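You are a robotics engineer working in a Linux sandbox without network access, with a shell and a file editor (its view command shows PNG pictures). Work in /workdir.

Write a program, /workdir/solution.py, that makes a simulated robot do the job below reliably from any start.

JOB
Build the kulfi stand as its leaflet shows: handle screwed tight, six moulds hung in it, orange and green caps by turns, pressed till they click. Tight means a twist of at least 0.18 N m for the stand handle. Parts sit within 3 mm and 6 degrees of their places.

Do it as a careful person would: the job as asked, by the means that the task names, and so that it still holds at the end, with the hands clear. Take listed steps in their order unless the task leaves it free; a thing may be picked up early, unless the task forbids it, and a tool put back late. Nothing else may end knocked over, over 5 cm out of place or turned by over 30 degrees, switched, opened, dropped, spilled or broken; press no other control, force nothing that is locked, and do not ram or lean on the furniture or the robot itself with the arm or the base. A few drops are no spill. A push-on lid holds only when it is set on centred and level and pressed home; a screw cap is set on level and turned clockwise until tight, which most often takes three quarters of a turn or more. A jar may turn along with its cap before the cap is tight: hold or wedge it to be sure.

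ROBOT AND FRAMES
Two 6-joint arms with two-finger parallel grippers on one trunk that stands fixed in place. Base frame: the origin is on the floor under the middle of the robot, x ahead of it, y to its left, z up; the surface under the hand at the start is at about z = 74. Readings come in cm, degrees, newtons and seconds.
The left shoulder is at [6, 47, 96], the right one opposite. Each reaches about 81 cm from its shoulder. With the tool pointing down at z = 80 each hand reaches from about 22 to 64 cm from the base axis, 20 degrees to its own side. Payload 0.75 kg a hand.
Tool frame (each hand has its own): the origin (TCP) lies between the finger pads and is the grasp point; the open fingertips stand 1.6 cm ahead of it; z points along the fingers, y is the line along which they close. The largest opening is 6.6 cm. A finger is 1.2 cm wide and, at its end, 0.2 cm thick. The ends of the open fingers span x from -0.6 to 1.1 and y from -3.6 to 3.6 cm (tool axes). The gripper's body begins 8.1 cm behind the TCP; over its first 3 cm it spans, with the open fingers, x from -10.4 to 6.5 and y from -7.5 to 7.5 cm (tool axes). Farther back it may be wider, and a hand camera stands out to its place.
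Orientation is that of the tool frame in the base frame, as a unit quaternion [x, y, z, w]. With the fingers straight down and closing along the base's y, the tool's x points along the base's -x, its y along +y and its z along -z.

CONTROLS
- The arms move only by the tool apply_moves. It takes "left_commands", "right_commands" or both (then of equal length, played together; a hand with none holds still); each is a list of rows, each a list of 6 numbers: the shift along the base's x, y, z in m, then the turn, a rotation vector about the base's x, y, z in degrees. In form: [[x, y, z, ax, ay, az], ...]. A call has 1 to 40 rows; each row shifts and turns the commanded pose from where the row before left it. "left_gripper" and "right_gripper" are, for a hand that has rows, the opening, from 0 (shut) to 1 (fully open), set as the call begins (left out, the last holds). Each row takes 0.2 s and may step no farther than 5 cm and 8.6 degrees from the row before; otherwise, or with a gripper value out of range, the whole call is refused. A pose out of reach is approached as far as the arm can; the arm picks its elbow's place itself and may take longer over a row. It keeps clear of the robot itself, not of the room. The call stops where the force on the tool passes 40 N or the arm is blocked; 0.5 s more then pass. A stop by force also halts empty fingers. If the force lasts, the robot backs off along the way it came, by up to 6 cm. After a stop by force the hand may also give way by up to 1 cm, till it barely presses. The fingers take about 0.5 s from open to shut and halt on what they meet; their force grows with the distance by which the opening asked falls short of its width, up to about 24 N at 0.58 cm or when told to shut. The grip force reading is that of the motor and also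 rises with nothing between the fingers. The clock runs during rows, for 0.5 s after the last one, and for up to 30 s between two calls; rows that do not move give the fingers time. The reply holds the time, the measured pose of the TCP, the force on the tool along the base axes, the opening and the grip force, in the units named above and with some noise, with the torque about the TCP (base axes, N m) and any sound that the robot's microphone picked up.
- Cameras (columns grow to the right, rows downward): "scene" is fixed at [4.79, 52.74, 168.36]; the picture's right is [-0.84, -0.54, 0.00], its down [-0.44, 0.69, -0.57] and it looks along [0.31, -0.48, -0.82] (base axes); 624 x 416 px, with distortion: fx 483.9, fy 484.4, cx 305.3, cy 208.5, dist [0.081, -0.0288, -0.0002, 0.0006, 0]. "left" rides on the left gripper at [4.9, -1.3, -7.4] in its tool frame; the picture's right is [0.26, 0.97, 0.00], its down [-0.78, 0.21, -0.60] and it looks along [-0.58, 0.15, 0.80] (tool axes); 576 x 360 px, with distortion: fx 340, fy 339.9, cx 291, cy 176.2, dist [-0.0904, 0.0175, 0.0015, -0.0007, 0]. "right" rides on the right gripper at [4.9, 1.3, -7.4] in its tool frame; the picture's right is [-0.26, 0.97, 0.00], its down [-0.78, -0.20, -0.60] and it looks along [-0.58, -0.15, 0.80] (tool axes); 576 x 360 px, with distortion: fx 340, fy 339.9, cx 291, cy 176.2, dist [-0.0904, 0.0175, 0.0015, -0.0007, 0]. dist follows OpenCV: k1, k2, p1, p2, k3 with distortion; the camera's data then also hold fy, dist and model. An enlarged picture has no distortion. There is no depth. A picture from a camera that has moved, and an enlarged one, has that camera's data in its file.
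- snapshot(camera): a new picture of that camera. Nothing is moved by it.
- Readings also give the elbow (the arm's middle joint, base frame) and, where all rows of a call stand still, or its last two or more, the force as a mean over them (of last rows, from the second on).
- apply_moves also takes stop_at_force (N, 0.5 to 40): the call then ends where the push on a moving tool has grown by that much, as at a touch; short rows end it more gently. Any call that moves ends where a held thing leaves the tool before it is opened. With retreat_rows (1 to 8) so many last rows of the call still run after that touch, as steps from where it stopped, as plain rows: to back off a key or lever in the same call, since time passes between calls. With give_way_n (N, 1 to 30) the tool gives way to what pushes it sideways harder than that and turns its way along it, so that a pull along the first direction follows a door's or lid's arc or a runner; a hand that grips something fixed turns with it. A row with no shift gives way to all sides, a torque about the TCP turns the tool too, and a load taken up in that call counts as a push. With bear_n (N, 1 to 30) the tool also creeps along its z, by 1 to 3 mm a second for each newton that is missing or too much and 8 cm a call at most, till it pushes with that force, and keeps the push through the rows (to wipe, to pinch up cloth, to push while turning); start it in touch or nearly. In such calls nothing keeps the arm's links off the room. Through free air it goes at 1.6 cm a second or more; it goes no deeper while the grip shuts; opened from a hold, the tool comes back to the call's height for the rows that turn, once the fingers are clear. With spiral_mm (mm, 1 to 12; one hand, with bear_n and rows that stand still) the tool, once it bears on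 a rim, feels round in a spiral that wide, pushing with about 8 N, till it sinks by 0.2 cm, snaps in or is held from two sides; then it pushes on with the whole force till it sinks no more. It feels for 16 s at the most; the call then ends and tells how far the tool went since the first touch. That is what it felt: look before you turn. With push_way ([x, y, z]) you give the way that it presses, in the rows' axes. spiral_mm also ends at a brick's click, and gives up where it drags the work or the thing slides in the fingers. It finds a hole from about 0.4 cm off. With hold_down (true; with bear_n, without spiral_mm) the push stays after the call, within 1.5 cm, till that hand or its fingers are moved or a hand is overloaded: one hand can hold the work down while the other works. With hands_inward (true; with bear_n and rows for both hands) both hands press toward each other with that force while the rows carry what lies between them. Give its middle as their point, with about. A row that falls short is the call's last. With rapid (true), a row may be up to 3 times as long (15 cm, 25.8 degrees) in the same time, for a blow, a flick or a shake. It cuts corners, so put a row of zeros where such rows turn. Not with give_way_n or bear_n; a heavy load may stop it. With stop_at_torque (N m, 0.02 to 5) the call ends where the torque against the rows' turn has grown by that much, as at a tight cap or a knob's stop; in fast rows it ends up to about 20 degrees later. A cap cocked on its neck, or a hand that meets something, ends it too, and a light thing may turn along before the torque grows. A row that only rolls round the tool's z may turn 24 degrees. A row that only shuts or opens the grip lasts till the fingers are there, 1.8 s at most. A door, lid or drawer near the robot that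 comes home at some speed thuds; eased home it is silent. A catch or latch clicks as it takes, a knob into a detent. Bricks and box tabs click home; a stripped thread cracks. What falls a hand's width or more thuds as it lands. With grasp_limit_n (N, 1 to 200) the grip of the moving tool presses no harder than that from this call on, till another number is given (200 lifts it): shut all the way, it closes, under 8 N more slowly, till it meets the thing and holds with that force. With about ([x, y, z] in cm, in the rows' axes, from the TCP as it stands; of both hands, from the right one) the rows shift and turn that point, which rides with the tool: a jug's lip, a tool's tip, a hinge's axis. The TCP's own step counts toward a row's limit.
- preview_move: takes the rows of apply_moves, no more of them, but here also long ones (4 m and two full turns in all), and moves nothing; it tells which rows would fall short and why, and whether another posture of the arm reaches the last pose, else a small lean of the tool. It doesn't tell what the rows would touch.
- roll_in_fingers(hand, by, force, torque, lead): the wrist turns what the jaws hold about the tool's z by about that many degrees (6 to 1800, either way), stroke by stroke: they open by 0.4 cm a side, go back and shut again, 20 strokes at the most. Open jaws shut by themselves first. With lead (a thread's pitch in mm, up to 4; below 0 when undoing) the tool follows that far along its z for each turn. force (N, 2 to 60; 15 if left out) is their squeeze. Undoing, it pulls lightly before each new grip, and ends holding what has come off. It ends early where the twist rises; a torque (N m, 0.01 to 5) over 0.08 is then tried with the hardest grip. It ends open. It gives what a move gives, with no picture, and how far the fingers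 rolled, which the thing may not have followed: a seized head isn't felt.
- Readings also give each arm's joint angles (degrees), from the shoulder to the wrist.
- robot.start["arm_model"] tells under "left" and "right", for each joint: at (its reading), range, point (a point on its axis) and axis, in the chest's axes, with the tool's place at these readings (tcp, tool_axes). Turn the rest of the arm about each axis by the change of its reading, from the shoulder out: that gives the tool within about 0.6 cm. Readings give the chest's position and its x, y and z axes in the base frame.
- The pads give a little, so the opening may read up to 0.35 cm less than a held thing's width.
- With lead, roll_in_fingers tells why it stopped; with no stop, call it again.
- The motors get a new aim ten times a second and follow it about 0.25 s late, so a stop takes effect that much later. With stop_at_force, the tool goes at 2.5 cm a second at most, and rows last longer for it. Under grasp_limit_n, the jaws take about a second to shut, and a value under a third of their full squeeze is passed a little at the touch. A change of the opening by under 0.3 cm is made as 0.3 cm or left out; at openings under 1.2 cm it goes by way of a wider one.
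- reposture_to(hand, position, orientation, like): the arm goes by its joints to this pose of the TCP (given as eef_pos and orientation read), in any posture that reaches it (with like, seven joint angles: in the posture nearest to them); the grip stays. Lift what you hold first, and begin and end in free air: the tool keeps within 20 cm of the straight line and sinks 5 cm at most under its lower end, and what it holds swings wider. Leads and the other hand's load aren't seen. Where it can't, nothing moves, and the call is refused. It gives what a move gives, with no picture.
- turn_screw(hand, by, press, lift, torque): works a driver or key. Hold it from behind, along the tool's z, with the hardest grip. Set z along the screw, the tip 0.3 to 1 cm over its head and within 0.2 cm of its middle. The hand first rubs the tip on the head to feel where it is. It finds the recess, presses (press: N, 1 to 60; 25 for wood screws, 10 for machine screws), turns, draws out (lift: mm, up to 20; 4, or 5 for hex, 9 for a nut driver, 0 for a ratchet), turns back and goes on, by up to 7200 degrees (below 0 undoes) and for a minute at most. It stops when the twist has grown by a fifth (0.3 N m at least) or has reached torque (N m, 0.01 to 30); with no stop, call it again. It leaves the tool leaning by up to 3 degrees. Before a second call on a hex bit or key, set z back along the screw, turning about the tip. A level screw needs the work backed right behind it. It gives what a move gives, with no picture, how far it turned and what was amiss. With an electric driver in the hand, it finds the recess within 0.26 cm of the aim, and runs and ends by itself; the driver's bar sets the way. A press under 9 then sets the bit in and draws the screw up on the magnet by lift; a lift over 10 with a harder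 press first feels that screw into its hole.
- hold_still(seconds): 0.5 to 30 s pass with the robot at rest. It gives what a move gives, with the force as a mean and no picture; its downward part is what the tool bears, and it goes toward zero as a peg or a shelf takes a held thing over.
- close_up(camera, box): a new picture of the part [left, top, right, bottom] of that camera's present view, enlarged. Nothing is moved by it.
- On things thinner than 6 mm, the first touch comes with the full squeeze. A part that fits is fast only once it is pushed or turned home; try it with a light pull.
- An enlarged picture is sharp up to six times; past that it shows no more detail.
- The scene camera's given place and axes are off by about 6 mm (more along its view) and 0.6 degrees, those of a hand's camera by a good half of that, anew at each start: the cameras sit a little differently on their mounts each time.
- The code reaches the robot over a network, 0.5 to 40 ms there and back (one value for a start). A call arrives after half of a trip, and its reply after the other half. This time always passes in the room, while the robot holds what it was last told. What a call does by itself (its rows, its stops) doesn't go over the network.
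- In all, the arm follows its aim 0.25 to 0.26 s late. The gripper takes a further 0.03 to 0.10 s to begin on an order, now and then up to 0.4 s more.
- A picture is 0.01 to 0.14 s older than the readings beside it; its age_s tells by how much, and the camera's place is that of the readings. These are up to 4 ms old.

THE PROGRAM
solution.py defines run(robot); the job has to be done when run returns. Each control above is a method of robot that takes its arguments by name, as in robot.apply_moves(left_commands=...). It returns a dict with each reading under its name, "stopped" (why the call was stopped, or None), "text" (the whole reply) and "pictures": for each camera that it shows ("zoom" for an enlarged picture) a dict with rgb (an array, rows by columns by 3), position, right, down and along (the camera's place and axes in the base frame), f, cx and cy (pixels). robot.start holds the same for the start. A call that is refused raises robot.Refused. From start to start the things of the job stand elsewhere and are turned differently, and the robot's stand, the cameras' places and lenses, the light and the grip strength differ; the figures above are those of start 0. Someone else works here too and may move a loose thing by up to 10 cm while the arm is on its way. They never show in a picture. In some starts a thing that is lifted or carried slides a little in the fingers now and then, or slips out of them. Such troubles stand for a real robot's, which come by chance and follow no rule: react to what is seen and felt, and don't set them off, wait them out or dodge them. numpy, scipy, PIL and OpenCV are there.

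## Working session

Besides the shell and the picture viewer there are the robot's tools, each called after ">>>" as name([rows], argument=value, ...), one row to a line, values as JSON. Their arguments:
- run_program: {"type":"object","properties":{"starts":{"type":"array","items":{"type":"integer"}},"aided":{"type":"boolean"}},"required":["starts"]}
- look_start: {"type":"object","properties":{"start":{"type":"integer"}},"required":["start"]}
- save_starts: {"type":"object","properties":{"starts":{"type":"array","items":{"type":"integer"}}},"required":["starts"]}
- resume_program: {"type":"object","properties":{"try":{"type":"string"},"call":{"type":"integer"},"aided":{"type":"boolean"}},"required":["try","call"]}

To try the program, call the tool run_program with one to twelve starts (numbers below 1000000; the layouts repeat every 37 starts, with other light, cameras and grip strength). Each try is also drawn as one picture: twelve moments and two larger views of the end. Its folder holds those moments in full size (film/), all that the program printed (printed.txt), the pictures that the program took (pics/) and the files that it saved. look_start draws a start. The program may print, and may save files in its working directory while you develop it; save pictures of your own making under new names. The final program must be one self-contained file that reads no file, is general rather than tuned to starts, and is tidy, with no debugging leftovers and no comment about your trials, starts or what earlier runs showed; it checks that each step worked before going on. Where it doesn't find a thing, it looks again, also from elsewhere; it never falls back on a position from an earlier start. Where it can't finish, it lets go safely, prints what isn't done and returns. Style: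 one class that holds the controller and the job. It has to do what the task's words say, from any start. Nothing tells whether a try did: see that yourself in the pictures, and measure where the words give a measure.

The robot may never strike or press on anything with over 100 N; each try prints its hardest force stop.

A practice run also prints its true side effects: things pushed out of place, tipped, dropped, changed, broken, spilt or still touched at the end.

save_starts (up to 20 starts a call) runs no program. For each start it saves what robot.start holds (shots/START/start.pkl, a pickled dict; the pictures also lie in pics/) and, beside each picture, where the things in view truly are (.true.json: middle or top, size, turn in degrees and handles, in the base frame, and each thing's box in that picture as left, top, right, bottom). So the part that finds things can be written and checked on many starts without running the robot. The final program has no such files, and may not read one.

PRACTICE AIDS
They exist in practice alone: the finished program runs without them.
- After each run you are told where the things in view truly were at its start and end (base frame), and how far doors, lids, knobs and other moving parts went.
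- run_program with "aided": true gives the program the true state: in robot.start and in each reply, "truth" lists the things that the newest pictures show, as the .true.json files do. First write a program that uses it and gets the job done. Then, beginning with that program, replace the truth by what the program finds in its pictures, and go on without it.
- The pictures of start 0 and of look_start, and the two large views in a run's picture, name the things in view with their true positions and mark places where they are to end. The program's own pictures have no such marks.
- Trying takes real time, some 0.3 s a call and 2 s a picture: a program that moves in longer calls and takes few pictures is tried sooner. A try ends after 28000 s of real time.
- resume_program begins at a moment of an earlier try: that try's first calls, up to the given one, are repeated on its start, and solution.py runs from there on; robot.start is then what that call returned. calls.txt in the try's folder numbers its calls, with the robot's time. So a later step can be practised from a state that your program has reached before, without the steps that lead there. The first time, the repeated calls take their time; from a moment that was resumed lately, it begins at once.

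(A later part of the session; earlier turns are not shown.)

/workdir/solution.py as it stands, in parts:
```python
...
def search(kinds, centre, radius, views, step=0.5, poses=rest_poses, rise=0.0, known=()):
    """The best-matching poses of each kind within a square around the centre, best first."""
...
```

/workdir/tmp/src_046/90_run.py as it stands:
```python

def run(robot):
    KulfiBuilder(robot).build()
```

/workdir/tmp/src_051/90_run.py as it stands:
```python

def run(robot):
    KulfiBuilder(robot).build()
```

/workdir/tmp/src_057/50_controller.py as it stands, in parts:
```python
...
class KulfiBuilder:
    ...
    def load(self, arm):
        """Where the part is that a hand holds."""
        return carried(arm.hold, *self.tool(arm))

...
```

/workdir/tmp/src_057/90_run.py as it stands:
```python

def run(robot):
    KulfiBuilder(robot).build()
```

```bash
cd /workdir && cat src/70_job.py src/90_run.py | head -420
```

```text
    # ------------------------------------------------------------ the stand

    def rod_tip(self):
        return top_of(self.part_named('foot'))

    def rod_goal(self, kind):
        """A part's seat on the rod; its way there starts high enough for the rod to show beneath it."""
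        seat = point_on(self.part_named('foot'), ROD_SEATS[kind])
        hover = self.rod_tip()[2] - seat[2] + 2.2 + 0.6 * SHAPES[kind].profile[:, 0].max()
        return thing(kind, seat, np.eye(3), way=np.outer(np.linspace(1, hover, 4), UP))

    def fit_at(self, part, origin, yaw=0.0):
        part.origin, part.frame, part.place = origin, spin(2, yaw), 'fitted'

    def shift_stand(self, shift, angle=0.0):
        pivot, rotation = self.rod_tip(), spin(2, angle)
        for part in self.fitted(*PARTS):
            part.origin, part.frame = pivot + shift + rotation @ (part.origin - pivot), rotation @ part.frame

    def measure_stand(self, views, shift=0.25, yaws=(0,), places=()):
        """Moves all that is fitted to where the views show the stand, near where it was or at one of the places.

        False if they don't show it.
        """
        foot, *riders = self.fitted(*PARTS)
        blockers = self.blockers(foot, *riders) + bodies_of(self.load(arm) for arm in self.arms if arm.held)
        riders = [seen_from(part, foot.origin, foot.frame) for part in riders]
        spread = np.diag([shift, shift, 0.25, 0.3, 0.3, 9 * shift])
        fits = [(fit(thing('foot', place, spin(2, yaw) @ foot.frame), views, spread, blockers, riders), abs(yaw))
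                for place, yaw in product([foot.origin, *places], yaws if self.fitted('disc') else (0,))]
        found = max(fits, key=lambda pair: pair[0].support - 0.0003 * pair[1])[0]
        if found.support < 0.36 or found.evidence < 80:
            return False
        self.shift_stand(top_of(found) - top_of(foot), turn_of(found.frame @ foot.frame.T)[2])
        return True

    def view_stand(self, count=2):
        """Looks at the whole stand from several sides, and around it if it has been moved. Gives the views, or none."""
        for distances in ((28, 35), (36, 42), (28, 35)):
            views = self.look_at(self.rod_tip() - 2 * UP, 11, count, distances, (35, 50, 62))
            if self.measure_stand(views, 0.8, (0, 20, -20)):
                return views
            self.search_stand()
        return []

    def search_stand(self):
        """Finds the stand anew near where it was."""
        foot, key = self.part_named('foot'), self.fitted('foot', 'disc')[-1]
        views = self.look_at(key.origin, 30, 4, (36, 42), (10, 25, 40))
        level = key.origin[2] - (BOARD_TOP if key.kind == 'disc' else TABLE)
        guesses = search([key.kind], key.origin, 12, views, rise=level)[:3] if views else []
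        places = [np.r_[guess.origin[:2], foot.origin[2]] for guess in guesses]
        self.measure_stand(views, 0.6, range(-180, 180, 20), places)

    def side_views(self, arm, point):
        """Pictures of the held part and a point below it, taken by the other hand if that gets there."""
        load = self.load(arm)
        return self.look_at((point + load.origin) / 2, length(point - load.origin) / 2 + 4.5, 2, (26, 33, 42),
                            (55, 64, 72), [self.other(arm)]) or [self.picture(arm)]

    def sight(self, arm, point):
        """Measures where the stand is below the held part. False if it doesn't show where it is thought to be."""
        load, views = self.load(arm), self.side_views(arm, point)
        disagreement = middle_of(load) - middle_of(self.measure_hold(arm, views, 0.25))
        seen = self.measure_stand(views)
        self.shift_stand(disagreement * seen)
        arm.hold.origin += disagreement @ self.tool(arm)[1]
        return seen

    def sinks_over(self, arm, tip):
        """Lowers the held part over a tip. True if it is felt and seen to go down, and to stay level enough.

        It enters by the shoulder alone, since joints that break loose one after another would swing it aside.
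        """
        dip = np.degrees(1 / length((tip - shoulder(arm.side))[:2])) * np.eye(6)[1]
        entry = self.joints_for(arm, *self.placing_pose(arm, tip + 0.15 * UP, UP))
        if not self.settle_at(arm, *self.tool(arm, entry - 0.35 * dip), arm.hold.origin, 0.11):
            return False
        way = np.linspace(0, self.load(arm).origin[2] - tip[2] + 0.55, 5)[1:]
        self.follow(arm, arm.q + np.outer(way, dip), settle=1, touching=True)
        hold = arm.hold
        for depth, most_left in ENTRY[:1] if hold.kind == 'handle' else ENTRY:
            if self.lower(arm, tip - depth * UP, UP, 0.3) > most_left or not self.still_holds(arm):
                return False
        load = self.measure_hold(arm, [self.picture(arm)])
        arm.hold = hold
        return load.origin[2] < tip[2] - 0.35 and tilt_of(load) < MOST_TILT.get(load.kind, 90)

    def slip_over(self, arm, base):
        """Gets the held part onto the top of the rod or of a mould, taking aim anew till that enters it."""
        hover, hold = self.load(arm).origin[2] - top_of(base)[2], arm.hold
        for shift in PECKS:
            if not (self.sight(arm, top_of(base)) and angle_between(arm.hold.frame[:, 2], hold.frame[:, 2]) < 12):
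                break
            if self.sinks_over(arm, top_of(base) + shift) or 'snap' in self.heard:
                return True
            self.glide(arm, *self.placing_pose(arm, top_of(base) + shift + hover * UP, UP), settle=1)
            if not (self.still_holds(arm) and self.measure_hold(arm, [self.picture(arm)]) and arm.sure):
                break
        return False

    # ------------------------------------------------------------ the steps of the leaflet

    def choose_site(self, foot):
        """The straight way on the table to the best site for the foot, and the loose parts that lie in that way.

        Where the right arm won't reach all moulds, there has to be room to hand caps over in front of the robot.
        """
        loose, radius = self.others(foot)[1:], foot.shape.profile[0, 0]
        sites, _ = self.free_sites(radius + 0.3, self.obstacles(foot, *loose))
        ways = np.linspace(foot.origin * [1, 1, 0] + TABLE * UP, sites, 30)
        gaps = np.array([KDTree(skin_of(part)[:, :2]).query(ways[..., :2])[0] for part in loose]) - radius
        in_way = (gaps.min(1) < np.minimum(gaps[:, 0] - 0.1, 0.7)) | (gaps[:, -1] < 1.5)
        rims = ways[:, :, None] + (radius - 0.3) * heading(np.arange(0, 360, 15.0))
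        left, right = (length((sites - shoulder(arm.side))[:, :2]) for arm in self.arms)
        handover = np.maximum(14 - length(sites[:, :2] - [self.table_edge.origin[0] + 3.5, 0]), 0) * (right > 56)
        cost = (0.1 * np.maximum(left, right) + 1.5 * np.maximum(np.minimum(left, right) - 54, 0) + 0.6 * handover
                + (self.ground(rims) > TABLE).any(2).sum(0) * 5
                + np.where(in_way, 1.5, 0.1 * np.maximum(4.5 - gaps[:, -1], 0) ** 2).sum(0))
        return ways[:, cost.argmin()], [part for part, blocks in zip(loose, in_way[:, cost.argmin()]) if blocks]

    def plan_slide(self, foot, way):
        """The cheapest grasp on the rod with which an arm follows a way, and that arm's turn along it; or None."""
        points, options = self.obstacles(foot), []
        spot = thing('foot', foot.origin, np.eye(3), way=UP[None], misses=foot.misses)
        for arm, (hold, cost) in product(self.arms, holds_for('foot')):
            sights = bearing(way - shoulder(arm.side))
            for visit in self.visits(arm, hold, [spot]):
                visit.turns = spin(2, sights - sights[0])
                qs = self.joints_for(arm, *tool_for(hold, way, visit.turns @ visit.frame @ hold.frame))
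                visit.cost, visit.laden = visit.cost + cost + np.maximum(2 - joint_room(qs).min() / 7, 0) ** 2, qs[::3]
                if joint_room(qs).min() > 1 and abs(np.diff(qs, axis=0)).max() < 15:
                    options.append(visit)
        return self.best_visit(sorted(options, key=lambda each: each.cost), points)

    def place_foot(self):
        """Slides the foot, which is too heavy to lift at arm's length, to where both hands reach it well."""
        foot = self.part_named('foot')
        for _ in range(6):
            self.free_hands()
            if not self.locate(foot):
                return False
            way, in_way = self.choose_site(foot)
            if in_way:
                area = np.concatenate([circle(place, UP, 9, 24)[0] for place in way[::3]] + [way])
                if not self.put_aside(in_way[0], area):
                    return False
            elif length(way[-1] - way[0]) < 2 and foot.place == 'confirmed':
                self.fit_at(foot, foot.origin)
                return True
            else:
                visit = length(way[-1] - way[0]) >= 2 and self.plan_slide(foot, way)
                if visit and self.grip(foot, visit):
                    self.note_hold(visit.arm, foot)
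                    tcp, frame = self.tool(visit.arm)
                    places = way + visit.turns @ (tcp - foot.origin * [1, 1, 0] - TABLE * UP) + 0.1 * UP
                    self.follow(visit.arm, self.joints_for(visit.arm, places, visit.turns @ frame), settle=1,
                                touching=True)
                    self.release(visit.arm, visit.opening)
                foot.misses += 1
                self.confirm(foot)
        return False

    def work_down(self, arm):
        """Lowers the held part along the rod till it catches. True if it may be let go there.

        The disc needs the rod deep in its hub to stay level; only then is it swayed to get it past a catch.
        """
        start, is_disc = self.load(arm).origin, arm.held.kind == 'disc'
        way = start[2] - self.rod_goal(arm.held.kind).origin[2]
        for origin in start - np.outer(np.linspace(0, way, int(way / 1.2) + 2)[1:], UP):
            if self.lower(arm, origin, UP) > 0.5:
                caught = self.load(arm).origin
                if is_disc and caught[2] > self.rod_tip()[2] - 1.15:
                    return False
                for shift in SWAYS if is_disc else ():
                    self.lower(arm, caught + shift - 0.25 * UP, UP, 0.2)
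                break
        return True

    def thread(self, kind):
        """Puts the sleeve, the disc or the handle on the rod."""
        part = self.part_named(kind)
        on_rod = part.place != 'hand' and self.locate(part) and self.nested(part)
        if on_rod and tilt_of(part) < 10 and self.check_seat(part):
            return True
        visit = self.deliver([part], [self.rod_goal(kind)])
        if not visit:
            return False
        arm = visit.arm
        if self.slip_over(arm, self.part_named('foot')):
            if kind == 'handle' or self.work_down(arm):
                self.release(arm, visit.opening)
            else:
                self.glide(arm, *self.placing_pose(arm, self.load(arm).origin + LIFTS[kind] * UP, UP), settle=1)
        return not arm.held and self.check_seat(part)

    def check_seat(self, part):
        """Looks whether a part sits in its place on the rod; the handle may still stand on top of its thread."""
        goal, hides_foot = self.rod_goal(part.kind), part.kind == 'disc'
        views = self.look_at(goal.origin, 11, 2, (28, 35, 42), (35, 50, 62)) if hides_foot else self.view_stand()
        spread = np.diag([0.4 if hides_foot else 0.1] * 2 + [0.4, 1, 1, 6])
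        guesses = [thing(part.kind, nest, spin(2, yaw))
                   for nest, yaw in product(self.nests(part.kind), (0, 20, 40) if part.kind == 'disc' else (0,))]
        found = max((fit(guess, views, spread, self.blockers(guess, part)) for guess in guesses),
                    key=lambda each: each.support)
        above = found.origin[2] - goal.origin[2]
        if found.support * tint_of(found, views, self.blockers(found, part)) < 0.3 or not self.nested(found):
            part.place = 'lost'
        elif above < THREAD + 0.35:
            self.fit_at(part, goal.origin + above * UP * (part.kind == 'handle'), bearing(found.frame[:, 0]))
        else:
            self.move_to(part, found)
            part.place = 'confirmed'
        return part.place == 'fitted'

    def roll(self, arm, to, sink=0.0, **options):
        """Turns the wrist to an angle, counted clockwise from above, while the hand sinks by so much."""
        tcp, frame = self.tool(arm, arm.aim)
        lowered = self.joints_for(arm, tcp - sink * UP, frame)
        if sink:
            self.command(arm, [arm.aim, lowered])
        return self.command(arm, [arm.aim, np.r_[arm.aim[:5], arm.side * to]], 2.8, settle=2, **options)

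    def tighten(self, arm):
        """Turns the gripped handle on slowly, pressing the stand to the table. Gives the greatest twist felt."""
        twist = 0.0
        for sink in (0.4, 0.3, 0, 0.3, 0, 0.3, 0, 0):
            self.roll(arm, arm.side * arm.aim[5] + 3, sink)
            twist = max(twist, arm.torque[2])
            if twist > 2 * TIGHT:
                break
        return twist

    def screw_handle(self):
        """Screws the handle down, stroke by stroke, till it is tight and sits on the disc's hub."""
        handle = self.part_named('handle')
        spot = thing('handle', handle.origin, np.eye(3), way=UP[None], misses=handle.misses)
        visits = [visit for arm in self.arms for visit in self.visits(arm, hold_of('handle', 7.15, 0.6, 0, 0), [spot])
                  if arm.side * visit.empty[0, 5] < -130]
        visit = self.best_visit(sorted(visits, key=lambda each: each.cost), self.obstacles(handle))
        twist = 0.0
        if visit and self.grip(handle, visit):
            arm = visit.arm
            for _ in range(10):
                if not self.roll(arm, STROKE, 0.13, stop_at_torque=0.15) or arm.torque[2] > 0.12:
                    twist = self.tighten(arm)
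                if twist > 1.5 * TIGHT:
                    break
                self.set_grip(arm, visit.opening)
                self.roll(arm, -STROKE)
                self.set_grip(arm, 0, settle=1)
            self.set_grip(arm, visit.opening)
            self.withdraw(arm)
        handle.misses += 1
        self.tight = (self.check_seat(handle) and twist > 1.5 * TIGHT
                      and handle.origin[2] < self.rod_goal('handle').origin[2] + 0.3)
        return self.tight

    def disc_holes(self):
        return self.holes()[len(RACK_HOLES):]

    def note_hung(self):
        """Counts the moulds that are seen to hang in the disc as fitted."""
        for mould, hole in product(self.unfitted('mould'), self.disc_holes()):
            def hangs():
                return length((hole - point_on(mould, HANG)) * [1, 1, 0.7]) < 0.7 and tilt_of(mould) < 7

            near = mould.place not in UNPLACED and length(hole - point_on(mould, HANG)) < 2
            if near and (mould.place == 'doubtful' or not hangs()):
                self.confirm(mould)
            if mould.place in ('loose', 'confirmed') and hangs():
                self.fit_at(mould, hole - HANG * UP)

    def hang_mould(self):
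        """Hangs one more mould in the disc: fallen ones first, wherever they get; then the far holes are filled."""
        before = len(self.fitted('mould'))
        self.note_hung()
        moulds = self.unfitted('mould')
        holes = sorted((hole for hole in self.free_holes(*moulds) if length(self.disc_holes() - hole).min() < 1),
                       key=lambda hole: -length(hole - self.rack.origin))
        pending = [mould for mould in moulds if mould.place == 'hand' or length(middle_of(mould) - self.rod_tip()) < 10]
        lying = [mould for mould in moulds if tilt_of(mould) > 45]
        standing = [mould for mould in moulds if tilt_of(mould) <= 45]
        hung = self.fitted('mould') if self.failures % 2 else []
        for parts, goals in ((pending, holes), (lying, holes), (standing, holes[:1]), (standing, holes[1:]),
                             (hung, holes[:1])):
            arm = parts and goals and self.fetch(parts, self.hole_spots(goals))
            if arm:
                visit = self.bring(arm, self.hole_spots(goals))
                if visit and (self.sight(arm, point_on(visit.spot, HANG)) or self.measure_stand([self.picture(arm)])):
                    hole = min(self.disc_holes(), key=lambda each: length(each - visit.spot.origin))
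                    self.put(arm, self.hole_spots([hole])[0], visit.opening)
                break
        self.note_hung()
        return len(self.fitted('mould')) > before

    def press_home(self, arm, seat):
        """Presses a cap down ever harder till it clicks, or till the fingers slide on it."""
        seat = np.r_[self.load(arm).origin[:2], seat[2]]
        for push in np.arange(0, 30, 2.5):
            if ('snap' in self.heard or arm.force[2] > HARDEST_PRESS
                    or self.lower(arm, seat - 0.3 * UP, UP, push=push) < -0.2):
                break
        self.lower(arm, seat + 0.1 * UP, UP)
        return 'snap' in self.heard

    def press_from_above(self, arm, cap, seat):
        """Presses a cap that lies level on its mould with the tips of the shut fingers."""
        if not self.remeasure(cap, [self.picture(arm)], 2.5) or length(cap.origin - seat) > 0.6 or tilt_of(cap) > 6:
            return False
        frame = self.tool(arm)[1]
        arm.hold = thing(cap.kind, FINGERTIP - cap.shape.height * UP @ frame, frame.T)
        self.set_grip(arm, 0)
        if self.settle_at(arm, *self.placing_pose(arm, seat + UP, UP)):
            self.press_home(arm, seat)
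        self.withdraw(arm)
        return 'snap' in self.heard

    def try_cap(self, cap, mould):
        """Lifts a cap that lies on a mould, and keeps it if the mould stays. It is fast if the mould comes along."""
        plan = self.plan_transfer(cap, self.spots_of(cap), MOST_COST[True])
        if not (plan and self.take(cap, plan.take)):
            cap.misses += 1
            return
        arm = plan.take.arm
        views = self.side_views(arm, point_on(mould, HANG))
        load = self.measure_hold(arm, views, 0.25)
        raised = thing('mould', point_on(load, CAP_DEPTH - mould.shape.height), load.frame)
        stays, comes = (fit(each, views, 0.3 * loose_spread(each), self.blockers(mould) + bodies_of([load])).support
                        for each in (mould, raised))
        if comes > stays - 0.1:
            self.glide(arm, *self.grasp_pose(plan.take, cap), 0.4, settle=1, touching=True)
            self.release(arm, plan.take.opening)
        if comes > stays + 0.1:
            self.fit_at(cap, top_of(mould) - CAP_DEPTH * UP)

    def cap_mould(self):
        """Presses a cap on one more mould, in the colour that its place in the ring asks for."""
        caps = self.fitted(*CAPS)
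        bare = [mould for mould in self.fitted('mould')
                if all(length((cap.origin - mould.origin)[:2]) > 3 for cap in caps)]
        for cap, mould in product(self.unfitted(*CAPS), bare):
            if cap.place != 'hand' and self.locate(cap) and length(middle_of(cap) - top_of(mould)) < 3:
                self.free_hands()
                self.try_cap(cap, mould)
                if cap.place != 'hand':
                    return cap.place == 'fitted'
        mould = max(bare, key=lambda each: length(each.origin - self.cap_board.origin))
        kinds = CAPS
        if caps:
            steps = angle_between(*((each.origin - self.rod_tip()) * [1, 1, 0] for each in (mould, caps[0]))) / 60
            kinds = [CAPS[(CAPS.index(caps[0].kind) + round(steps)) % 2]]
        seat = top_of(mould) - CAP_DEPTH * UP
        goal = thing(kinds[0], seat, np.eye(3), way=np.outer([1.5, 4], UP), push=HARDEST_PRESS, misses=self.failures)
        visit = self.deliver(self.unfitted(*kinds), [goal])
        if not visit:
            return False
        arm, cap, hover = visit.arm, visit.arm.held, self.tool(visit.arm)
        self.heard = ''
        if not self.slip_over(arm, mould):
            return False
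        seat = top_of(mould) - CAP_DEPTH * UP
        clicked = self.press_home(arm, seat)
        if not clicked and tilt_of(self.measure_hold(arm, self.side_views(arm, seat), 0.25)) > 8:
            self.glide(arm, *hover, settle=1)
            return False
        self.release(arm, visit.opening)
        if clicked or self.press_from_above(arm, cap, seat):
            self.fit_at(cap, seat)
        else:
            cap.place = 'doubtful'
        return cap.place == 'fitted'

    # ------------------------------------------------------------ the whole job

    def steps_left(self):
        """What is still to be done, in the leaflet's order: its description, its parts and the step that does it."""
        steps = [('stand the foot in reach', self.unfitted('foot'), self.place_foot)]
        steps += [(f'put the {kind} on the rod', self.unfitted(kind), partial(self.thread, kind)) for kind in ROD_SEATS]
        steps += [('screw the handle tight', [] if self.tight else [self.part_named('handle')], self.screw_handle),
                  ('hang the moulds', self.unfitted('mould'), self.hang_mould),
                  ('press the caps on', self.unfitted(*CAPS), self.cap_mould),
                  ('put the mould board back', [self.rack] * bool(length(self.rack.origin - self.rack.home) > ASTRAY),
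                   partial(self.slide_rack, self.rack.home))]
        return [Record(words=words, parts=parts, do=do) for words, parts, do in steps if parts]

    def inspect(self):
        """Looks the finished stand over. A cap that doesn't show in its place counts as lost."""
        views = self.view_stand(3)
        for cap in self.fitted(*CAPS) if views else ():
            found = self.rate(cap, views, cap)
            if found.rating < 0.7 or length(found.origin - cap.origin) > 0.5:
                cap.place = 'lost'
        return bool(views) and not self.steps_left()

    def attempt(self, step):
        """Does a step. It has failed also if the robot refuses a call, or if the pictures leave nothing to go by."""
        try:
            return step()
        except (self.robot.Refused, ValueError, IndexError) as error:
            print('A step broke off:', error)
            return False

    def explore(self):
        """Surveys the table, again from farther off if need be, and finds the parts. False if the boards don't show."""
        for farther in (0, 3):
            self.survey(farther)
            if self.attempt(self.calibrate):
                self.take_stock()
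                for part in self.parts:
                    self.locate(part)
                return True
        return False

    def assemble(self):
        """Does one step after the other, and tries again where one fails. True once the stand is seen to be right."""
        for _ in range(60):
            steps = self.steps_left()
```

>>> run_program(starts=[157,158,159,160,161,162,163,164], aided=false)

```text
start 157: the program ran to its end; ended at 1473 s after 1254 calls; force stops 0; side effects: none; picture: runs/058_start157/film.png
truly, at the start (base frame, cm): kulfi stand foot middle [48.3, 3.7, 79.1], turned 86.0 degrees; black sleeve middle [32.4, 38.4, 77.7], turned 109.0 degrees; holed disc middle [56.2, -17.4, 75.8], turned -1.0 degrees; kulfi mould middle [43.6, 34.2, 79.5], turned 85.0 degrees; kulfi mould middle [51.6, 33.6, 79.5], turned 85.0 degrees; kulfi mould middle [59.6, 33.0, 79.5], turned 85.0 degrees; kulfi mould middle [41.4, 18.8, 79.1], turned -68.0 degrees; kulfi mould middle [55.3, 18.3, 79.1], turned 37.0 degrees; kulfi mould middle [62.6, 17.9, 79.1], turned -65.0 degrees; stand handle middle [29.5, 30.5, 75.8], turned 89.0 degrees; orange cap middle [32.1, -15.1, 75.6], turned 162.0 degrees; green cap middle [29.5, -37.8, 75.4], turned -24.0 degrees; orange cap middle [28.9, -26.3, 75.6], turned 173.0 degrees; green cap middle [38.9, -17.6, 75.6], turned 90.0 degrees; orange cap middle [36.0, -26.3, 75.6], turned -107.0 degrees; green cap middle [36.6, -37.4, 75.6], turned 93.0 degrees
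truly, at the end (base frame, cm): kulfi stand foot middle [34.1, 0.5, 79.1], turned 83.0 degrees; holed disc middle [34.1, 0.5, 82.0], turned 13.0 degrees; kulfi mould middle [32.3, -5.4, 80.1], turned -69.0 degrees; kulfi mould middle [28.1, -0.9, 80.1], turned 100.0 degrees; kulfi mould middle [38.4, -4.0, 80.1], turned 37.0 degrees; kulfi mould middle [40.2, 1.9, 80.1], turned -97.0 degrees; kulfi mould middle [29.9, 5.0, 80.1], turned 16.0 degrees; kulfi mould middle [35.9, 6.4, 80.1], turned -175.0 degrees; stand handle middle [34.1, 0.5, 87.2], turned 8.0 degrees; orange cap middle [38.4, -4.0, 84.0], turned 34.0 degrees; green cap middle [40.2, 1.9, 84.0], turned -164.0 degrees; orange cap middle [28.1, -0.9, 84.0], turned 90.0 degrees; green cap middle [32.3, -5.4, 84.0], turned -29.0 degrees; orange cap middle [35.9, 6.4, 84.0], turned -96.0 degrees; green cap middle [29.9, 5.0, 84.0], turned 111.0 degrees; tiffin lid middle [38.0, 49.8, 75.4], turned 90.0 degrees
The kulfi stand is built.

start 158: the program ran to its end; ended at 1491 s after 1298 calls; force stops 0; side effects: none; picture: runs/058_start158/film.png
truly, at the start (base frame, cm): kulfi stand foot middle [60.1, -3.9, 79.1], turned -74.0 degrees; black sleeve middle [49.4, 35.0, 77.7], turned 41.0 degrees; holed disc middle [65.1, -28.6, 75.8], turned -87.0 degrees; kulfi mould middle [52.0, 30.0, 79.5], turned 90.0 degrees; kulfi mould middle [60.0, 30.0, 79.5], turned 90.0 degrees; kulfi mould middle [68.0, 30.0, 79.5], turned 90.0 degrees; kulfi mould middle [44.7, 21.4, 79.1], turned -139.0 degrees; kulfi mould middle [58.6, 13.8, 79.1], turned 7.0 degrees; kulfi mould middle [65.3, 12.1, 78.3], turned 110.0 degrees; stand handle middle [40.6, 12.1, 75.7], turned -142.0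 degrees; orange cap middle [44.0, -19.1, 75.6], turned -117.0 degrees; green cap middle [39.9, -36.9, 75.4], turned 116.0 degrees; orange cap middle [42.4, -29.3, 75.6], turned -6.0 degrees; green cap middle [51.2, -21.6, 75.6], turned 93.0 degrees; orange cap middle [51.6, -29.4, 75.6], turned 93.0 degrees; green cap middle [51.7, -42.1, 75.6], turned -120.0 degrees
truly, at the end (base frame, cm): kulfi stand foot middle [43.9, -6.9, 79.1], turned -101.0 degrees; holed disc middle [43.9, -7.0, 82.0], turned -108.0 degrees; kulfi mould middle [42.1, -12.8, 80.1], turned 171.0 degrees; kulfi mould middle [37.9, -8.2, 80.1], turned 63.0 degrees; kulfi mould middle [48.0, -11.7, 80.1], turned 90.0 degrees; kulfi mould middle [39.9, -2.4, 80.1], turned -157.0 degrees; kulfi mould middle [50.0, -5.7, 80.1], turned -100.0 degrees; kulfi mould middle [45.8, -1.2, 80.1], turned 53.0 degrees; stand handle middle [43.9, -6.9, 87.2], turned 144.0 degrees; orange cap middle [50.0, -5.7, 84.0], turned 132.0 degrees; green cap middle [48.0, -11.7, 84.0], turned 70.0 degrees; orange cap middle [39.9, -2.4, 84.0], turned 101.0 degrees; green cap middle [37.9, -8.2, 84.0], turned -124.0 degrees; orange cap middle [42.1, -12.8, 84.0], turned -56.0 degrees; green cap middle [45.8, -1.2, 84.0], turned -8.0 degrees; red tiffin tin middle [42.9, 55.2, 76.3], turned -90.0 degrees
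The kulfi stand is built.

start 159: the program ran to its end; ended at 1197 s after 1022 calls; force stops 0; side effects: none; picture: runs/058_start159/film.png
truly, at the start (base frame, cm): kulfi stand foot middle [51.1, -0.6, 79.1], turned 180.0 degrees; black sleeve middle [30.8, 17.7, 77.7], turned -98.0 degrees; holed disc middle [54.5, -19.5, 75.8], turned 176.0 degrees; kulfi mould middle [43.2, 34.0, 79.5], turned 94.0 degrees; kulfi mould middle [51.1, 34.5, 79.5], turned 94.0 degrees; kulfi mould middle [59.1, 35.0, 79.5], turned 94.0 degrees; kulfi mould middle [48.4, 13.5, 75.8], turned -120.0 degrees; kulfi mould middle [51.7, 26.5, 79.5], turned 94.0 degrees; kulfi mould middle [57.6, 19.6, 79.1], turned 19.0 degrees; stand handle middle [32.6, 28.2, 75.9], turned 99.0 degrees; orange cap middle [31.3, -11.5, 75.4], turned 14.0 degrees; green cap middle [32.3, -32.8, 75.6], turned 90.0 degrees; orange cap middle [32.3, -25.0, 75.6], turned 90.0 degrees; green cap middle [39.5, -17.2, 75.6], turned 90.0 degrees; orange cap middle [39.5, -25.0, 75.6], turned 90.0 degrees; green cap middle [43.8, -34.3, 75.6], turned 94.0 degrees
truly, at the end (base frame, cm): kulfi stand foot middle [33.6, 1.2, 79.1], turned 171.0 degrees; holed disc middle [33.6, 1.3, 82.0], turned -149.0 degrees; kulfi mould middle [33.8, -5.0, 80.1], turned 51.0 degrees; kulfi mould middle [28.3, -1.9, 80.1], turned -45.0 degrees; kulfi mould middle [39.1, -1.8, 80.1], turned 104.0 degrees; kulfi mould middle [33.4, 7.4, 80.1], turned -160.0 degrees; kulfi mould middle [28.1, 4.2, 80.1], turned -47.0 degrees; kulfi mould middle [38.9, 4.5, 80.1], turned -176.0 degrees; stand handle middle [33.6, 1.2, 87.2], turned -44.0 degrees; orange cap middle [28.3, -1.9, 84.0],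 turned -16.0 degrees; green cap middle [33.8, -5.0, 84.0], turned -103.0 degrees; orange cap middle [33.4, 7.4, 84.0], turned -78.0 degrees; green cap middle [38.9, 4.5, 84.0], turned -70.0 degrees; orange cap middle [39.1, -1.8, 84.0], turned -12.0 degrees; green cap middle [28.1, 4.2, 84.0], turned -77.0 degrees; tiffin lid middle [38.0, 49.8, 75.4], turned 90.0 degrees
The kulfi stand is built.

start 160: the program ran to its end; ended at 1237 s after 1085 calls; force stops 0; side effects: none; picture: runs/058_start160/film.png
truly, at the start (base frame, cm): kulfi stand foot middle [57.1, -7.6, 79.1], turned 102.0 degrees; black sleeve middle [42.7, 29.2, 77.7], turned 152.0 degrees; holed disc middle [63.0, -35.0, 75.8], turned -90.0 degrees; kulfi mould middle [51.8, 23.7, 79.5], turned 89.0 degrees; kulfi mould middle [63.1, 33.3, 78.3], turned -14.0 degrees; kulfi mould middle [67.8, 23.6, 79.5], turned 89.0 degrees; kulfi mould middle [51.8, 15.7, 79.5], turned 89.0 degrees; kulfi mould middle [59.8, 15.7, 79.5], turned 89.0 degrees; kulfi mould middle [67.8, 15.6, 79.5], turned 89.0 degrees; stand handle middle [45.0, 7.6, 75.8], turned -156.0 degrees; orange cap middle [41.2, -25.0, 75.6], turned 90.0 degrees; green cap middle [39.8, -42.4, 75.6], turned -35.0 degrees; orange cap middle [42.3, -35.0, 75.6], turned 90.0 degrees; green cap middle [51.7, -21.5, 75.4], turned -34.0 degrees; orange cap middle [49.5, -35.0, 75.6], turned 90.0 degrees; green cap middle [49.3, -47.0, 75.6], turned 174.0 degrees
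truly, at the end (base frame, cm): kulfi stand foot middle [43.7, -8.6, 79.1], turned 98.0 degrees; holed disc middle [43.8, -8.6, 82.0], turned -44.0 degrees; kulfi mould middle [39.4, -4.2, 80.1], turned 56.0 degrees; kulfi mould middle [37.7, -10.3, 80.1], turned -52.0 degrees; kulfi mould middle [48.3, -12.9, 80.1], turned -105.0 degrees; kulfi mould middle [42.3, -14.5, 80.1], turned 37.0 degrees; kulfi mould middle [49.8, -6.9, 80.1], turned -10.0 degrees; kulfi mould middle [45.4, -2.6, 80.1], turned 10.0 degrees; stand handle middle [43.7, -8.6, 87.2], turned 73.0 degrees; orange cap middle [42.3, -14.5, 84.0], turned 134.0 degrees; green cap middle [37.7, -10.3, 84.0], turned -22.0 degrees; orange cap middle [49.8, -6.9, 84.0], turned -102.0 degrees; green cap middle [48.3, -12.9, 84.0], turned 12.0 degrees; orange cap middle [39.4, -4.2, 84.0], turned -151.0 degrees; green cap middle [45.4, -2.6, 84.0], turned -127.0 degrees; red tiffin tin middle [42.9, 50.2, 76.3], turned -90.0 degrees
The kulfi stand is built.

start 161: the program ran to its end; ended at 1395 s after 1137 calls; force stops 0; side effects: none; picture: runs/058_start161/film.png
truly, at the start (base frame, cm): kulfi stand foot middle [49.4, 0.0, 79.1], turned -93.0 degrees; black sleeve middle [27.4, 23.5, 77.7], turned 163.0 degrees; holed disc middle [49.4, -30.6, 75.8], turned -90.0 degrees; kulfi mould middle [37.0, 30.0, 79.5], turned 90.0 degrees; kulfi mould middle [45.0, 30.0, 79.5], turned 90.0 degrees; kulfi mould middle [53.0, 30.0, 79.5], turned 90.0 degrees; kulfi mould middle [40.4, 14.5, 79.1], turned -51.0 degrees; kulfi mould middle [45.0, 22.0, 79.5], turned 90.0 degrees; kulfi mould middle [57.3, 15.7, 79.1], turned 171.0 degrees; stand handle middle [24.3, 18.6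, 75.7], turned 153.0 degrees; orange cap middle [26.5, -17.9, 75.4], turned 134.0 degrees; green cap middle [24.7, -42.2, 75.3], turned 105.0 degrees; orange cap middle [23.7, -30.4, 75.3], turned -125.0 degrees; green cap middle [35.9, -22.8, 75.6], turned 90.0 degrees; orange cap middle [33.6, -31.1, 75.6], turned 45.0 degrees; green cap middle [36.0, -38.4, 75.6], turned 90.0 degrees
truly, at the end (base frame, cm): kulfi stand foot middle [28.3, 0.7, 79.1], turned -84.0 degrees; holed disc middle [28.3, 0.7, 82.0], turned -48.0 degrees; kulfi mould middle [22.1, -0.6, 80.1], turned -62.0 degrees; kulfi mould middle [32.4, -3.9, 80.1], turned 91.0 degrees; kulfi mould middle [34.3, 2.1, 80.1], turned 155.0 degrees; kulfi mould middle [26.3, -5.3, 80.1], turned -79.0 degrees; kulfi mould middle [24.1, 5.2, 80.1], turned 56.0 degrees; kulfi mould middle [30.2, 6.6, 80.1], turned 100.0 degrees; stand handle middle [28.3, 0.7, 87.2], turned -50.0 degrees; orange cap middle [24.1, 5.2, 84.0], turned -8.0 degrees; green cap middle [32.4, -3.9, 84.0], turned 28.0 degrees; orange cap middle [26.3, -5.3, 84.0], turned 126.0 degrees; green cap middle [30.2, 6.6, 84.0], turned -56.0 degrees; orange cap middle [34.3, 2.1, 84.0], turned -126.0 degrees; green cap middle [22.1, -0.6, 84.0], turned -96.0 degrees; red tiffin tin middle [27.9, 55.2, 76.3], turned -90.0 degrees
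The kulfi stand is built.

start 162: the program ran to its end; ended at 1383 s after 1178 calls; force stops 0; side effects: none; picture: runs/058_start162/film.png
truly, at the start (base frame, cm): kulfi stand foot middle [49.3, 7.8, 79.1], turned 138.0 degrees; black sleeve middle [68.9, 37.2, 76.9], turned -92.0 degrees; holed disc middle [57.7, -21.7, 75.8], turned -89.0 degrees; kulfi mould middle [40.9, 35.1, 76.5], turned -115.0 degrees; kulfi mould middle [54.6, 39.0, 79.5], turned 89.0 degrees; kulfi mould middle [62.6, 38.9, 79.5], turned 89.0 degrees; kulfi mould middle [40.7, 21.7, 76.2], turned -7.0 degrees; kulfi mould middle [49.7, 24.3, 79.1], turned 127.0 degrees; kulfi mould middle [64.1, 24.4, 79.1], turned -150.0 degrees; stand handle middle [35.3, 27.0, 76.1], turned 158.0 degrees; orange cap middle [33.5, -8.0, 75.4], turned -50.0 degrees; green cap middle [35.3, -26.3, 75.6], turned -20.0 degrees; orange cap middle [32.0, -18.3, 75.3], turned -87.0 degrees; green cap middle [45.1, -7.6, 75.6], turned -78.0 degrees; orange cap middle [44.2, -18.9, 75.6], turned 91.0 degrees; green cap middle [44.3, -26.7, 75.6], turned 91.0 degrees
truly, at the end (base frame, cm): kulfi stand foot middle [43.5, 8.3, 79.1], turned 122.0 degrees; holed disc middle [43.5, 8.3, 82.0], turned -89.0 degrees; kulfi mould middle [38.1, 11.2, 80.1], turned -80.0 degrees; kulfi mould middle [38.3, 5.1, 80.1], turned 158.0 degrees; kulfi mould middle [48.9, 11.5, 80.1], turned 152.0 degrees; kulfi mould middle [43.7, 2.2, 80.1], turned -28.0 degrees; kulfi mould middle [49.0, 5.4, 80.1], turned 109.0 degrees; kulfi mould middle [43.5, 14.5, 80.1], turned 175.0 degrees; stand handle middle [43.5, 8.3, 87.2], turned 77.0 degrees; orange cap middle [43.5, 14.5, 84.0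], turned 73.0 degrees; green cap middle [38.1, 11.2, 84.0], turned 144.0 degrees; orange cap middle [38.3, 5.1, 84.0], turned 145.0 degrees; green cap middle [48.9, 11.5, 84.0], turned 60.0 degrees; orange cap middle [49.0, 5.4, 84.0], turned 168.0 degrees; green cap middle [43.7, 2.2, 84.0], turned -31.0 degrees; tiffin lid middle [43.0, 54.8, 75.4], turned 90.0 degrees
The kulfi stand is built.

start 163: the program ran to its end; ended at 1374 s after 1231 calls; force stops 0; side effects: none; picture: runs/058_start163/film.png
truly, at the start (base frame, cm): kulfi stand foot middle [63.8, 5.8, 79.1], turned 102.0 degrees; black sleeve middle [41.2, 29.6, 77.7], turned 103.0 degrees; holed disc middle [64.8, -20.2, 75.8], turned -92.0 degrees; kulfi mould middle [53.4, 38.2, 79.5], turned 88.0 degrees; kulfi mould middle [61.2, 45.6, 79.1], turned -9.0 degrees; kulfi mould middle [70.5, 45.8, 79.1], turned -123.0 degrees; kulfi mould middle [53.2, 30.2, 79.5], turned 88.0 degrees; kulfi mould middle [61.2, 30.0, 79.5], turned 88.0 degrees; kulfi mould middle [69.2, 29.8, 79.5], turned 88.0 degrees; stand handle middle [47.4, 32.9, 76.1], turned 141.0 degrees; orange cap middle [39.9, -11.4, 75.4], turned 154.0 degrees; green cap middle [40.8, -29.6, 75.6], turned -107.0 degrees; orange cap middle [38.9, -19.2, 75.3], turned 78.0 degrees; green cap middle [51.8, -8.7, 75.6], turned -127.0 degrees; orange cap middle [51.3, -19.7, 75.6], turned 88.0 degrees; green cap middle [51.0, -27.5, 75.6], turned 88.0 degrees
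truly, at the end (base frame, cm): kulfi stand foot middle [43.5, 13.5, 79.1], turned 111.0 degrees; holed disc middle [43.5, 13.5, 82.0], turned -67.0 degrees; kulfi mould middle [39.8, 8.6, 80.1], turned 14.0 degrees; kulfi mould middle [45.9, 7.7, 80.1], turned -32.0 degrees; kulfi mould middle [41.2, 19.2, 80.1], turned 155.0 degrees; kulfi mould middle [37.3, 14.3, 80.1], turned 57.0 degrees; kulfi mould middle [49.7, 12.6, 80.1], turned 86.0 degrees; kulfi mould middle [47.3, 18.4, 80.1], turned -48.0 degrees; stand handle middle [43.5, 13.5, 87.2], turned -180.0 degrees; orange cap middle [39.8, 8.6, 84.0], turned 49.0 degrees; green cap middle [37.3, 14.3, 84.0], turned 153.0 degrees; orange cap middle [49.7, 12.6, 84.0], turned 88.0 degrees; green cap middle [47.3, 18.4, 84.0], turned 119.0 degrees; orange cap middle [41.2, 19.2, 84.0], turned 16.0 degrees; green cap middle [45.9, 7.7, 84.0], turned 80.0 degrees; tiffin lid middle [48.0, 54.8, 75.4], turned 90.0 degrees
The kulfi stand is built.

start 164: the program ran to its end; ended at 1429 s after 1212 calls; force stops 0; side effects: none; picture: runs/058_start164/film.png
truly, at the start (base frame, cm): kulfi stand foot middle [45.0, -7.2, 79.1], turned 150.0 degrees; black sleeve middle [63.9, 34.9, 76.9], turned -107.0 degrees; holed disc middle [59.4, -33.1, 75.8], turned -89.0 degrees; kulfi mould middle [47.0, 25.0, 79.5], turned 90.0 degrees; kulfi mould middle [55.0, 25.0, 79.5], turned 90.0 degrees; kulfi mould middle [68.8, 23.2, 78.3], turned 84.0 degrees; kulfi mould middle [49.0, 4.3, 75.7], turned -156.0 degrees; kulfi mould middle [57.2, 10.1, 79.1], turned 78.0 degrees; kulfi mould middle [64.8, 4.2, 75.7], turned -66.0 degrees; stand handle middle [40.6, 10.6, 76.1], turned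 75.0 degrees; orange cap middle [37.4, -24.0, 75.6], turned 161.0 degrees; green cap middle [36.0, -43.4, 75.6], turned -34.0 degrees; orange cap middle [38.7, -33.3, 75.6], turned 91.0 degrees; green cap middle [45.8, -25.5, 75.6], turned 91.0 degrees; orange cap middle [45.9, -33.3, 75.6], turned 91.0 degrees; green cap middle [44.0, -40.5, 75.6], turned -26.0 degrees
truly, at the end (base frame, cm): kulfi stand foot middle [38.7, -7.8, 79.1], turned 149.0 degrees; holed disc middle [38.8, -7.7, 82.0], turned -62.0 degrees; kulfi mould middle [32.6, -7.4, 80.1], turned 163.0 degrees; kulfi mould middle [35.4, -13.0, 80.1], turned 159.0 degrees; kulfi mould middle [41.7, -13.1, 80.1], turned -83.0 degrees; kulfi mould middle [35.8, -2.2, 80.1], turned -171.0 degrees; kulfi mould middle [44.9, -7.9, 80.1], turned -19.0 degrees; kulfi mould middle [42.1, -2.4, 80.1], turned 103.0 degrees; stand handle middle [38.7, -7.8, 87.2], turned 86.0 degrees; orange cap middle [35.4, -13.0, 84.0], turned -156.0 degrees; green cap middle [41.7, -13.1, 84.0], turned -82.0 degrees; orange cap middle [35.8, -2.2, 84.0], turned -180.0 degrees; green cap middle [42.1, -2.4, 84.0], turned 84.0 degrees; orange cap middle [44.9, -7.9, 84.0], turned 47.0 degrees; green cap middle [32.6, -7.4, 84.0], turned -8.0 degrees; red tiffin tin middle [37.9, 50.2, 76.3], turned -90.0 degrees
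The kulfi stand is built.
```

```bash
cd /workdir && cmp solution.py runs/058_start164/solution.py && echo same; grep -n "^class \|print(\|#" solution.py | cut -c1-150; grep -n -i "trial\|earlier\|debug\|todo\|start [0-9]\|layout" solution.py; python3 - <<'E'
import re
s=open('solution.py').read()
for n in ['locate','still_holds','search_for','look_for','run']:
    m=re.search(r'\n( *)def '+n+r'\(.*?(?=\n\n {0,4}def |\Z)',s,re.S)
    if m: print(m.group(0))
E
sed -n 420,470p src/70_job.py
```

```text
same
21:# ---------------------------------------------------------------- geometry
164:# ---------------------------------------------------------------- the robot
168:JOINT_LOW = np.array([-60, -66, 18, -120, 14, -170.0])    # clear of limits, full stretch and a straight wrist
175:                   (-5, -2.7, 2.8, 2.7), (-6, -2.8, 2.8, 3.1), (-7.8, -2.4, 2.4, 3.0))    # z, x from, x to, thickness
177:CALIBRATION_SPREAD = np.r_[1, 2, 2, 4, 4, 4, [1] * 3, [0.4] * 6]    # joint zeros, shoulder, camera shift and turn
259:# ---------------------------------------------------------------- the things of the job
262:BOARD = (17.0, 12.5)                                      # half length and half width
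263:RACK_ENDS, RACK_HALF_WIDTH = (-7.5, 16.5), 8.0            # in the mould board's frame
331:GRIPS = {    # ways to hold a thing: height of the grasp on it, depth of the grasp in the fingers, cost
339:LAST_GRIPS = {    # for a thing that lies in a tight corner or upside down
345:BACK = np.array([0, 2, 4.5, 7.5])    # distances from a grasp on the open hand's way in and out
524:# ---------------------------------------------------------------- pictures
655:# ---------------------------------------------------------------- finding and measuring things
659:SEEN = 1 << 16    # a map holds SEEN where the view is free, plus the strength of what it shows
933:# ---------------------------------------------------------------- controller and job
935:SURVEY = (    # point looked at (x, y to the arm's own side), distance, azimuth to the middle, lean, roll
941:# A part at rest is 'doubtful', 'loose', 'confirmed' or 'fitted'. A lost one is missing once it was sought in vain.
944:# The share of its outline that has to show for a part to count as found.
946:# Where a dropped part may have come to rest: against something, or on a cap, the rack or the disc.
949:# The shifts of aim with which a part is tried on a tip, and those with which the disc is worked down the rod.
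952:ENTRY = ((1.1, 0.68), (1.5, 0.85))                         # depth of a try over a tip, and how far it may fall short
953:MOST_TILT = {'disc': 7, **dict.fromkeys(CAPS, 4)}          # of a part that has gone over a tip
954:ROD_SEATS = {'sleeve': 1.2, 'disc': 7.0, 'handle': 9.0}    # above the foot's underside
955:LIFTS = {'mould': 7.5, 'sleeve': 11, 'disc': 5.5}          # what takes a part out of its hole or off the rod
956:WEIGHTS = {'foot': 3.0, 'disc': 3.0, 'mould': 1.0}         # newtons that the hand bears; the foot is only slid
957:LEAST_ROOM = {False: 0.12, True: -0.05}                    # for the hand at a grasp, usually and in an awkward corner
958:DETOUR_COST, MOST_COST = 3.0, {False: 20.0, True: 28.0}    # of a regrasp, and of a whole plan
959:HANG = 5.6                                                 # how far a mould's tip hangs below the top of its hole
960:THREAD, STROKE, TIGHT = 0.5, 145, 0.18                     # the handle's way down, the wrist's turn each way, N m
961:CAP_DEPTH, HARDEST_PRESS = 1.2, 33                         # how far a cap goes over its mould, newtons
962:ASTRAY = 4.0                                               # how far the mould board may end from its place
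965:class KulfiBuilder:
982:    # ------------------------------------------------------------ readings and calibrated poses
1001:        for arm in self.arms if reply['stopped'] else ():    # a stop resets the commands of both arms
1029:    # ------------------------------------------------------------ moving
1100:    # ------------------------------------------------------------ pictures and calibration
1199:    # ------------------------------------------------------------ what is where
1364:    # ------------------------------------------------------------ planning
1661:    # ------------------------------------------------------------ going places
1728:    # ------------------------------------------------------------ looking
1830:    # ------------------------------------------------------------ taking and letting go
1919:        turns = frame * [0.7, 1 if end_on else 3, 0.7]    # seen end on, a mould hardly shows its tilt
2091:    # ------------------------------------------------------------ the stand
2192:    # ------------------------------------------------------------ the steps of the leaflet
2465:    # ------------------------------------------------------------ the whole job
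2492:            print('A step broke off:', error)
2526:            print("Not done: the whole job, since the boards with the parts weren't found.")
2532:            print('The kulfi stand is built.')
2534:            print('Not done:', ', '.join(step.words for step in self.steps_left()) or 'check the finished stand')
742:    trials = []
747:                trials.append(thing(kind, origin, frame, rest=(kind, height, tilt), sector=angle // 60 * (tilt > 0)))
748:    strength, seen, asked = np.zeros((3, len(trials), len(offsets), len(offsets)), np.float32)
751:        for index, trial in enumerate(trials):
752:            points, tangents = outline(trial, view.eye, 1.5 if trial.shape.wires else 0.6)
756:            if stands_out(trial):
757:                tinted = np.tile(trial.shape.tinted, (3, 1)) @ trial.frame.T + trial.origin
759:                layer = np.r_[layer, [DIRECTIONS + COLOURS.index(trial.shape.colour)] * len(tinted)]
769:    for _, group in groupby(range(len(trials)), lambda index: (trials[index].rest, trials[index].sector)):
773:            trial = trials[group[score[group, i, j].argmax()]]
774:            found.append(thing(trial.kind, trial.origin + [offsets[i], offsets[j], 0], trial.frame, rest=trial.rest,

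    def locate(self, part):
        """Makes sure of where a part is: looks at it, then around it, then all over the table."""
        if part.place == 'doubtful':
            self.confirm(part)
        last = middle_of(part)
        if part.place == 'lost' and over_board(self.rack, last):
            self.view_rack()
        for centre in [last, last, *sorted(self.table_tiles()[::2], key=lambda tile: length((tile - last)[:2]))]:
            if part.place == 'lost':
                self.search_for(part, centre)
        if part.place == 'lost':
            part.place = 'missing'
        return part.place != 'missing'

    # ------------------------------------------------------------ taking and letting go

    def still_holds(self, arm):
        """Whether the fingers are still on the part; if not, it counts as lost there, and the hand rises from it."""
        if arm.astray:
            self.set_grip(arm, 0, settle=2)
        if arm.gap > 0.35:
            return True
        self.move_to(arm.held, self.load(arm))
        arm.held.place, arm.held = 'lost', None
        tcp, frame = self.tool(arm)
        self.glide(arm, tcp + 3 * UP, frame)
        return False

    def search_for(self, part, centre):
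        """Looks for a lost part around a place: as parts usually rest, then as it may have fallen."""
        views = self.look_at(centre * [1, 1, 0] + BOARD_TOP * UP, 30, 4, (36, 42), (10, 25, 40))
        centres, last = centre + box((-8, 8), (-8, 8), (0,)), changed(part)
        for ways in (((rest_poses, 0),), FALLS):
            found = self.candidates(part.kind, self.nested_poses(part.kind), views, 60, part)
            for way in ways:
                found += self.candidates(part.kind, self.guesses([part.kind], views, centres, *way), views, 60, part)
            for best in sorted(found, key=lambda each: -each.rating)[:3]:
                if best.rating > 0.6:
                    self.move_to(part, best)
                    self.confirm(part)
                if part.place != 'lost':
                    return
        self.move_to(part, last)

def run(robot):
    KulfiBuilder(robot).build()

            steps = self.steps_left()
            if not steps and self.inspect():
                return True
            self.failures = 0 if steps and self.attempt(steps[0].do) else self.failures + 1
            if self.failures == 9:
                break
            if self.failures and self.fitted('foot'):
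                self.view_stand()
            if self.failures in (2, 4, 6):
                self.free_hands()
            for part in steps[0].parts if steps and self.failures in (3, 6) else ():
                part.place = SECOND_LOOK.get(part.place, part.place)
        self.free_hands()
        return False

    def build(self):
        if not self.explore():
            print("Not done: the whole job, since the boards with the parts weren't found.")
            return
        done = self.assemble()
        for arm in self.arms:
            self.travel(arm, HOME)
        if done:
            print('The kulfi stand is built.')
        else:
            print('Not done:', ', '.join(step.words for step in self.steps_left()) or 'check the finished stand')
```

```bash
cd /workdir && for d in runs/057_start* runs/058_start*; do echo "$d $(cat $d/printed.txt | wc -l) scene: $(ls $d/pics | grep 'scene.png' | sed 's/_scene.png//' | sort -n | tr '\n' ' ')"; done
```

```text
runs/057_start149 1 scene: 000 
runs/057_start150 1 scene: 000 
runs/057_start151 1 scene: 000 
runs/057_start152 1 scene: 000 
runs/057_start153 1 scene: 000 
runs/057_start154 1 scene: 000 
runs/057_start155 1 scene: 000 
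runs/057_start156 1 scene: 000 
runs/058_start157 1 scene: 000 
runs/058_start158 1 scene: 000 
runs/058_start159 1 scene: 000 
runs/058_start160 1 scene: 000 
runs/058_start161 1 scene: 000 
runs/058_start162 1 scene: 000 
runs/058_start163 1 scene: 000 
runs/058_start164 1 scene: 000 
```

```bash
cd /workdir && cat > dev/t61.py <<'E'
# runs of far views after the survey = a search for a lost part (or for the stand)
import glob,json,os,numpy as np
for d in sorted(glob.glob('runs/057_start*')+glob.glob('runs/058_start*')):
    fs=sorted(glob.glob(d+'/pics/*.json'),key=lambda f:int(os.path.basename(f).split('_')[0]))
    fs=[f for f in fs if not os.path.basename(f).startswith('000') and 'true' not in f and 'zoom' not in f]
    V=[(int(os.path.basename(f).split('_')[0]),json.load(open(f))) for f in fs]
    out=[];cur=[]
    for n,j in V:
        p,a=np.array(j['position']),np.array(j['along']); t=(74.8-p[2])/a[2]
        if t>33 and -a[2]>0.70 and p[2]>100.5: cur.append((n,(p+t*a)[:2]))
        else:
            if len(cur)>=3: out.append(cur)
            cur=[]
    if len(cur)>=3: out.append(cur)
    print(d[-3:],'last',V[-1][0],'|',' '.join(f"{c[0][0]}-{c[-1][0]}@{np.round(np.median([x[1] for x in c],0)).astype(int)}s{np.std([x[1] for x in c],0).max():.0f}" for c in out))
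E
python3 dev/t61.py
```

```text
149 last 1206 | 15-32@[53 29]s13 49-56@[49 46]s9 68-85@[ 53 -29]s12 103-110@[ 49 -46]s10
150 last 1335 | 15-32@[53 29]s13 49-56@[49 46]s10 68-86@[ 53 -29]s13 103-110@[ 49 -46]s9
151 last 1082 | 15-32@[53 29]s12 49-56@[49 46]s9 68-86@[ 53 -29]s12 103-110@[ 49 -46]s9
152 last 1291 | 15-32@[53 29]s12 49-56@[49 46]s9 68-85@[ 53 -29]s12 103-110@[ 49 -46]s9 235-277@[52  3]s1
153 last 1379 | 14-31@[53 29]s12 49-56@[49 46]s9 68-85@[ 53 -29]s13 103-110@[ 49 -46]s9 210-248@[42 27]s7
154 last 1495 | 15-32@[53 29]s13 49-56@[49 46]s9 68-86@[ 53 -29]s13 103-110@[ 49 -46]s9 245-345@[45 11]s1
155 last 1322 | 14-32@[53 29]s12 49-56@[49 46]s9 68-86@[ 53 -29]s12 103-110@[ 49 -46]s9
156 last 1181 | 15-32@[53 29]s13 49-56@[48 46]s9 68-86@[ 53 -29]s13 103-110@[ 49 -46]s9
157 last 1294 | 15-32@[53 29]s13 49-56@[49 46]s9 68-86@[ 53 -29]s12 103-110@[ 49 -46]s9
158 last 1341 | 15-32@[53 29]s12 49-56@[49 46]s9 68-85@[ 53 -29]s13 103-110@[ 49 -46]s9
159 last 1059 | 14-31@[53 29]s12 48-55@[49 46]s9 67-84@[ 53 -29]s13 101-108@[ 49 -46]s9
160 last 1125 | 15-32@[53 29]s13 49-56@[49 46]s9 68-85@[ 53 -29]s13 103-110@[ 48 -46]s9
161 last 1178 | 15-32@[53 29]s13 49-56@[49 46]s9 68-85@[ 53 -29]s12 103-110@[ 49 -46]s9
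162 last 1219 | 14-32@[54 29]s13 49-56@[49 47]s9 68-86@[ 53 -29]s13 103-110@[ 49 -46]s9
163 last 1272 | 14-31@[53 29]s13 49-56@[49 46]s9 68-85@[ 53 -29]s13 103-110@[ 49 -47]s9
164 last 1252 | 14-31@[53 29]s12 49-56@[48 46]s9 68-85@[ 53 -29]s12 102-109@[ 49 -46]s9 834-844@[60 11]s3
```

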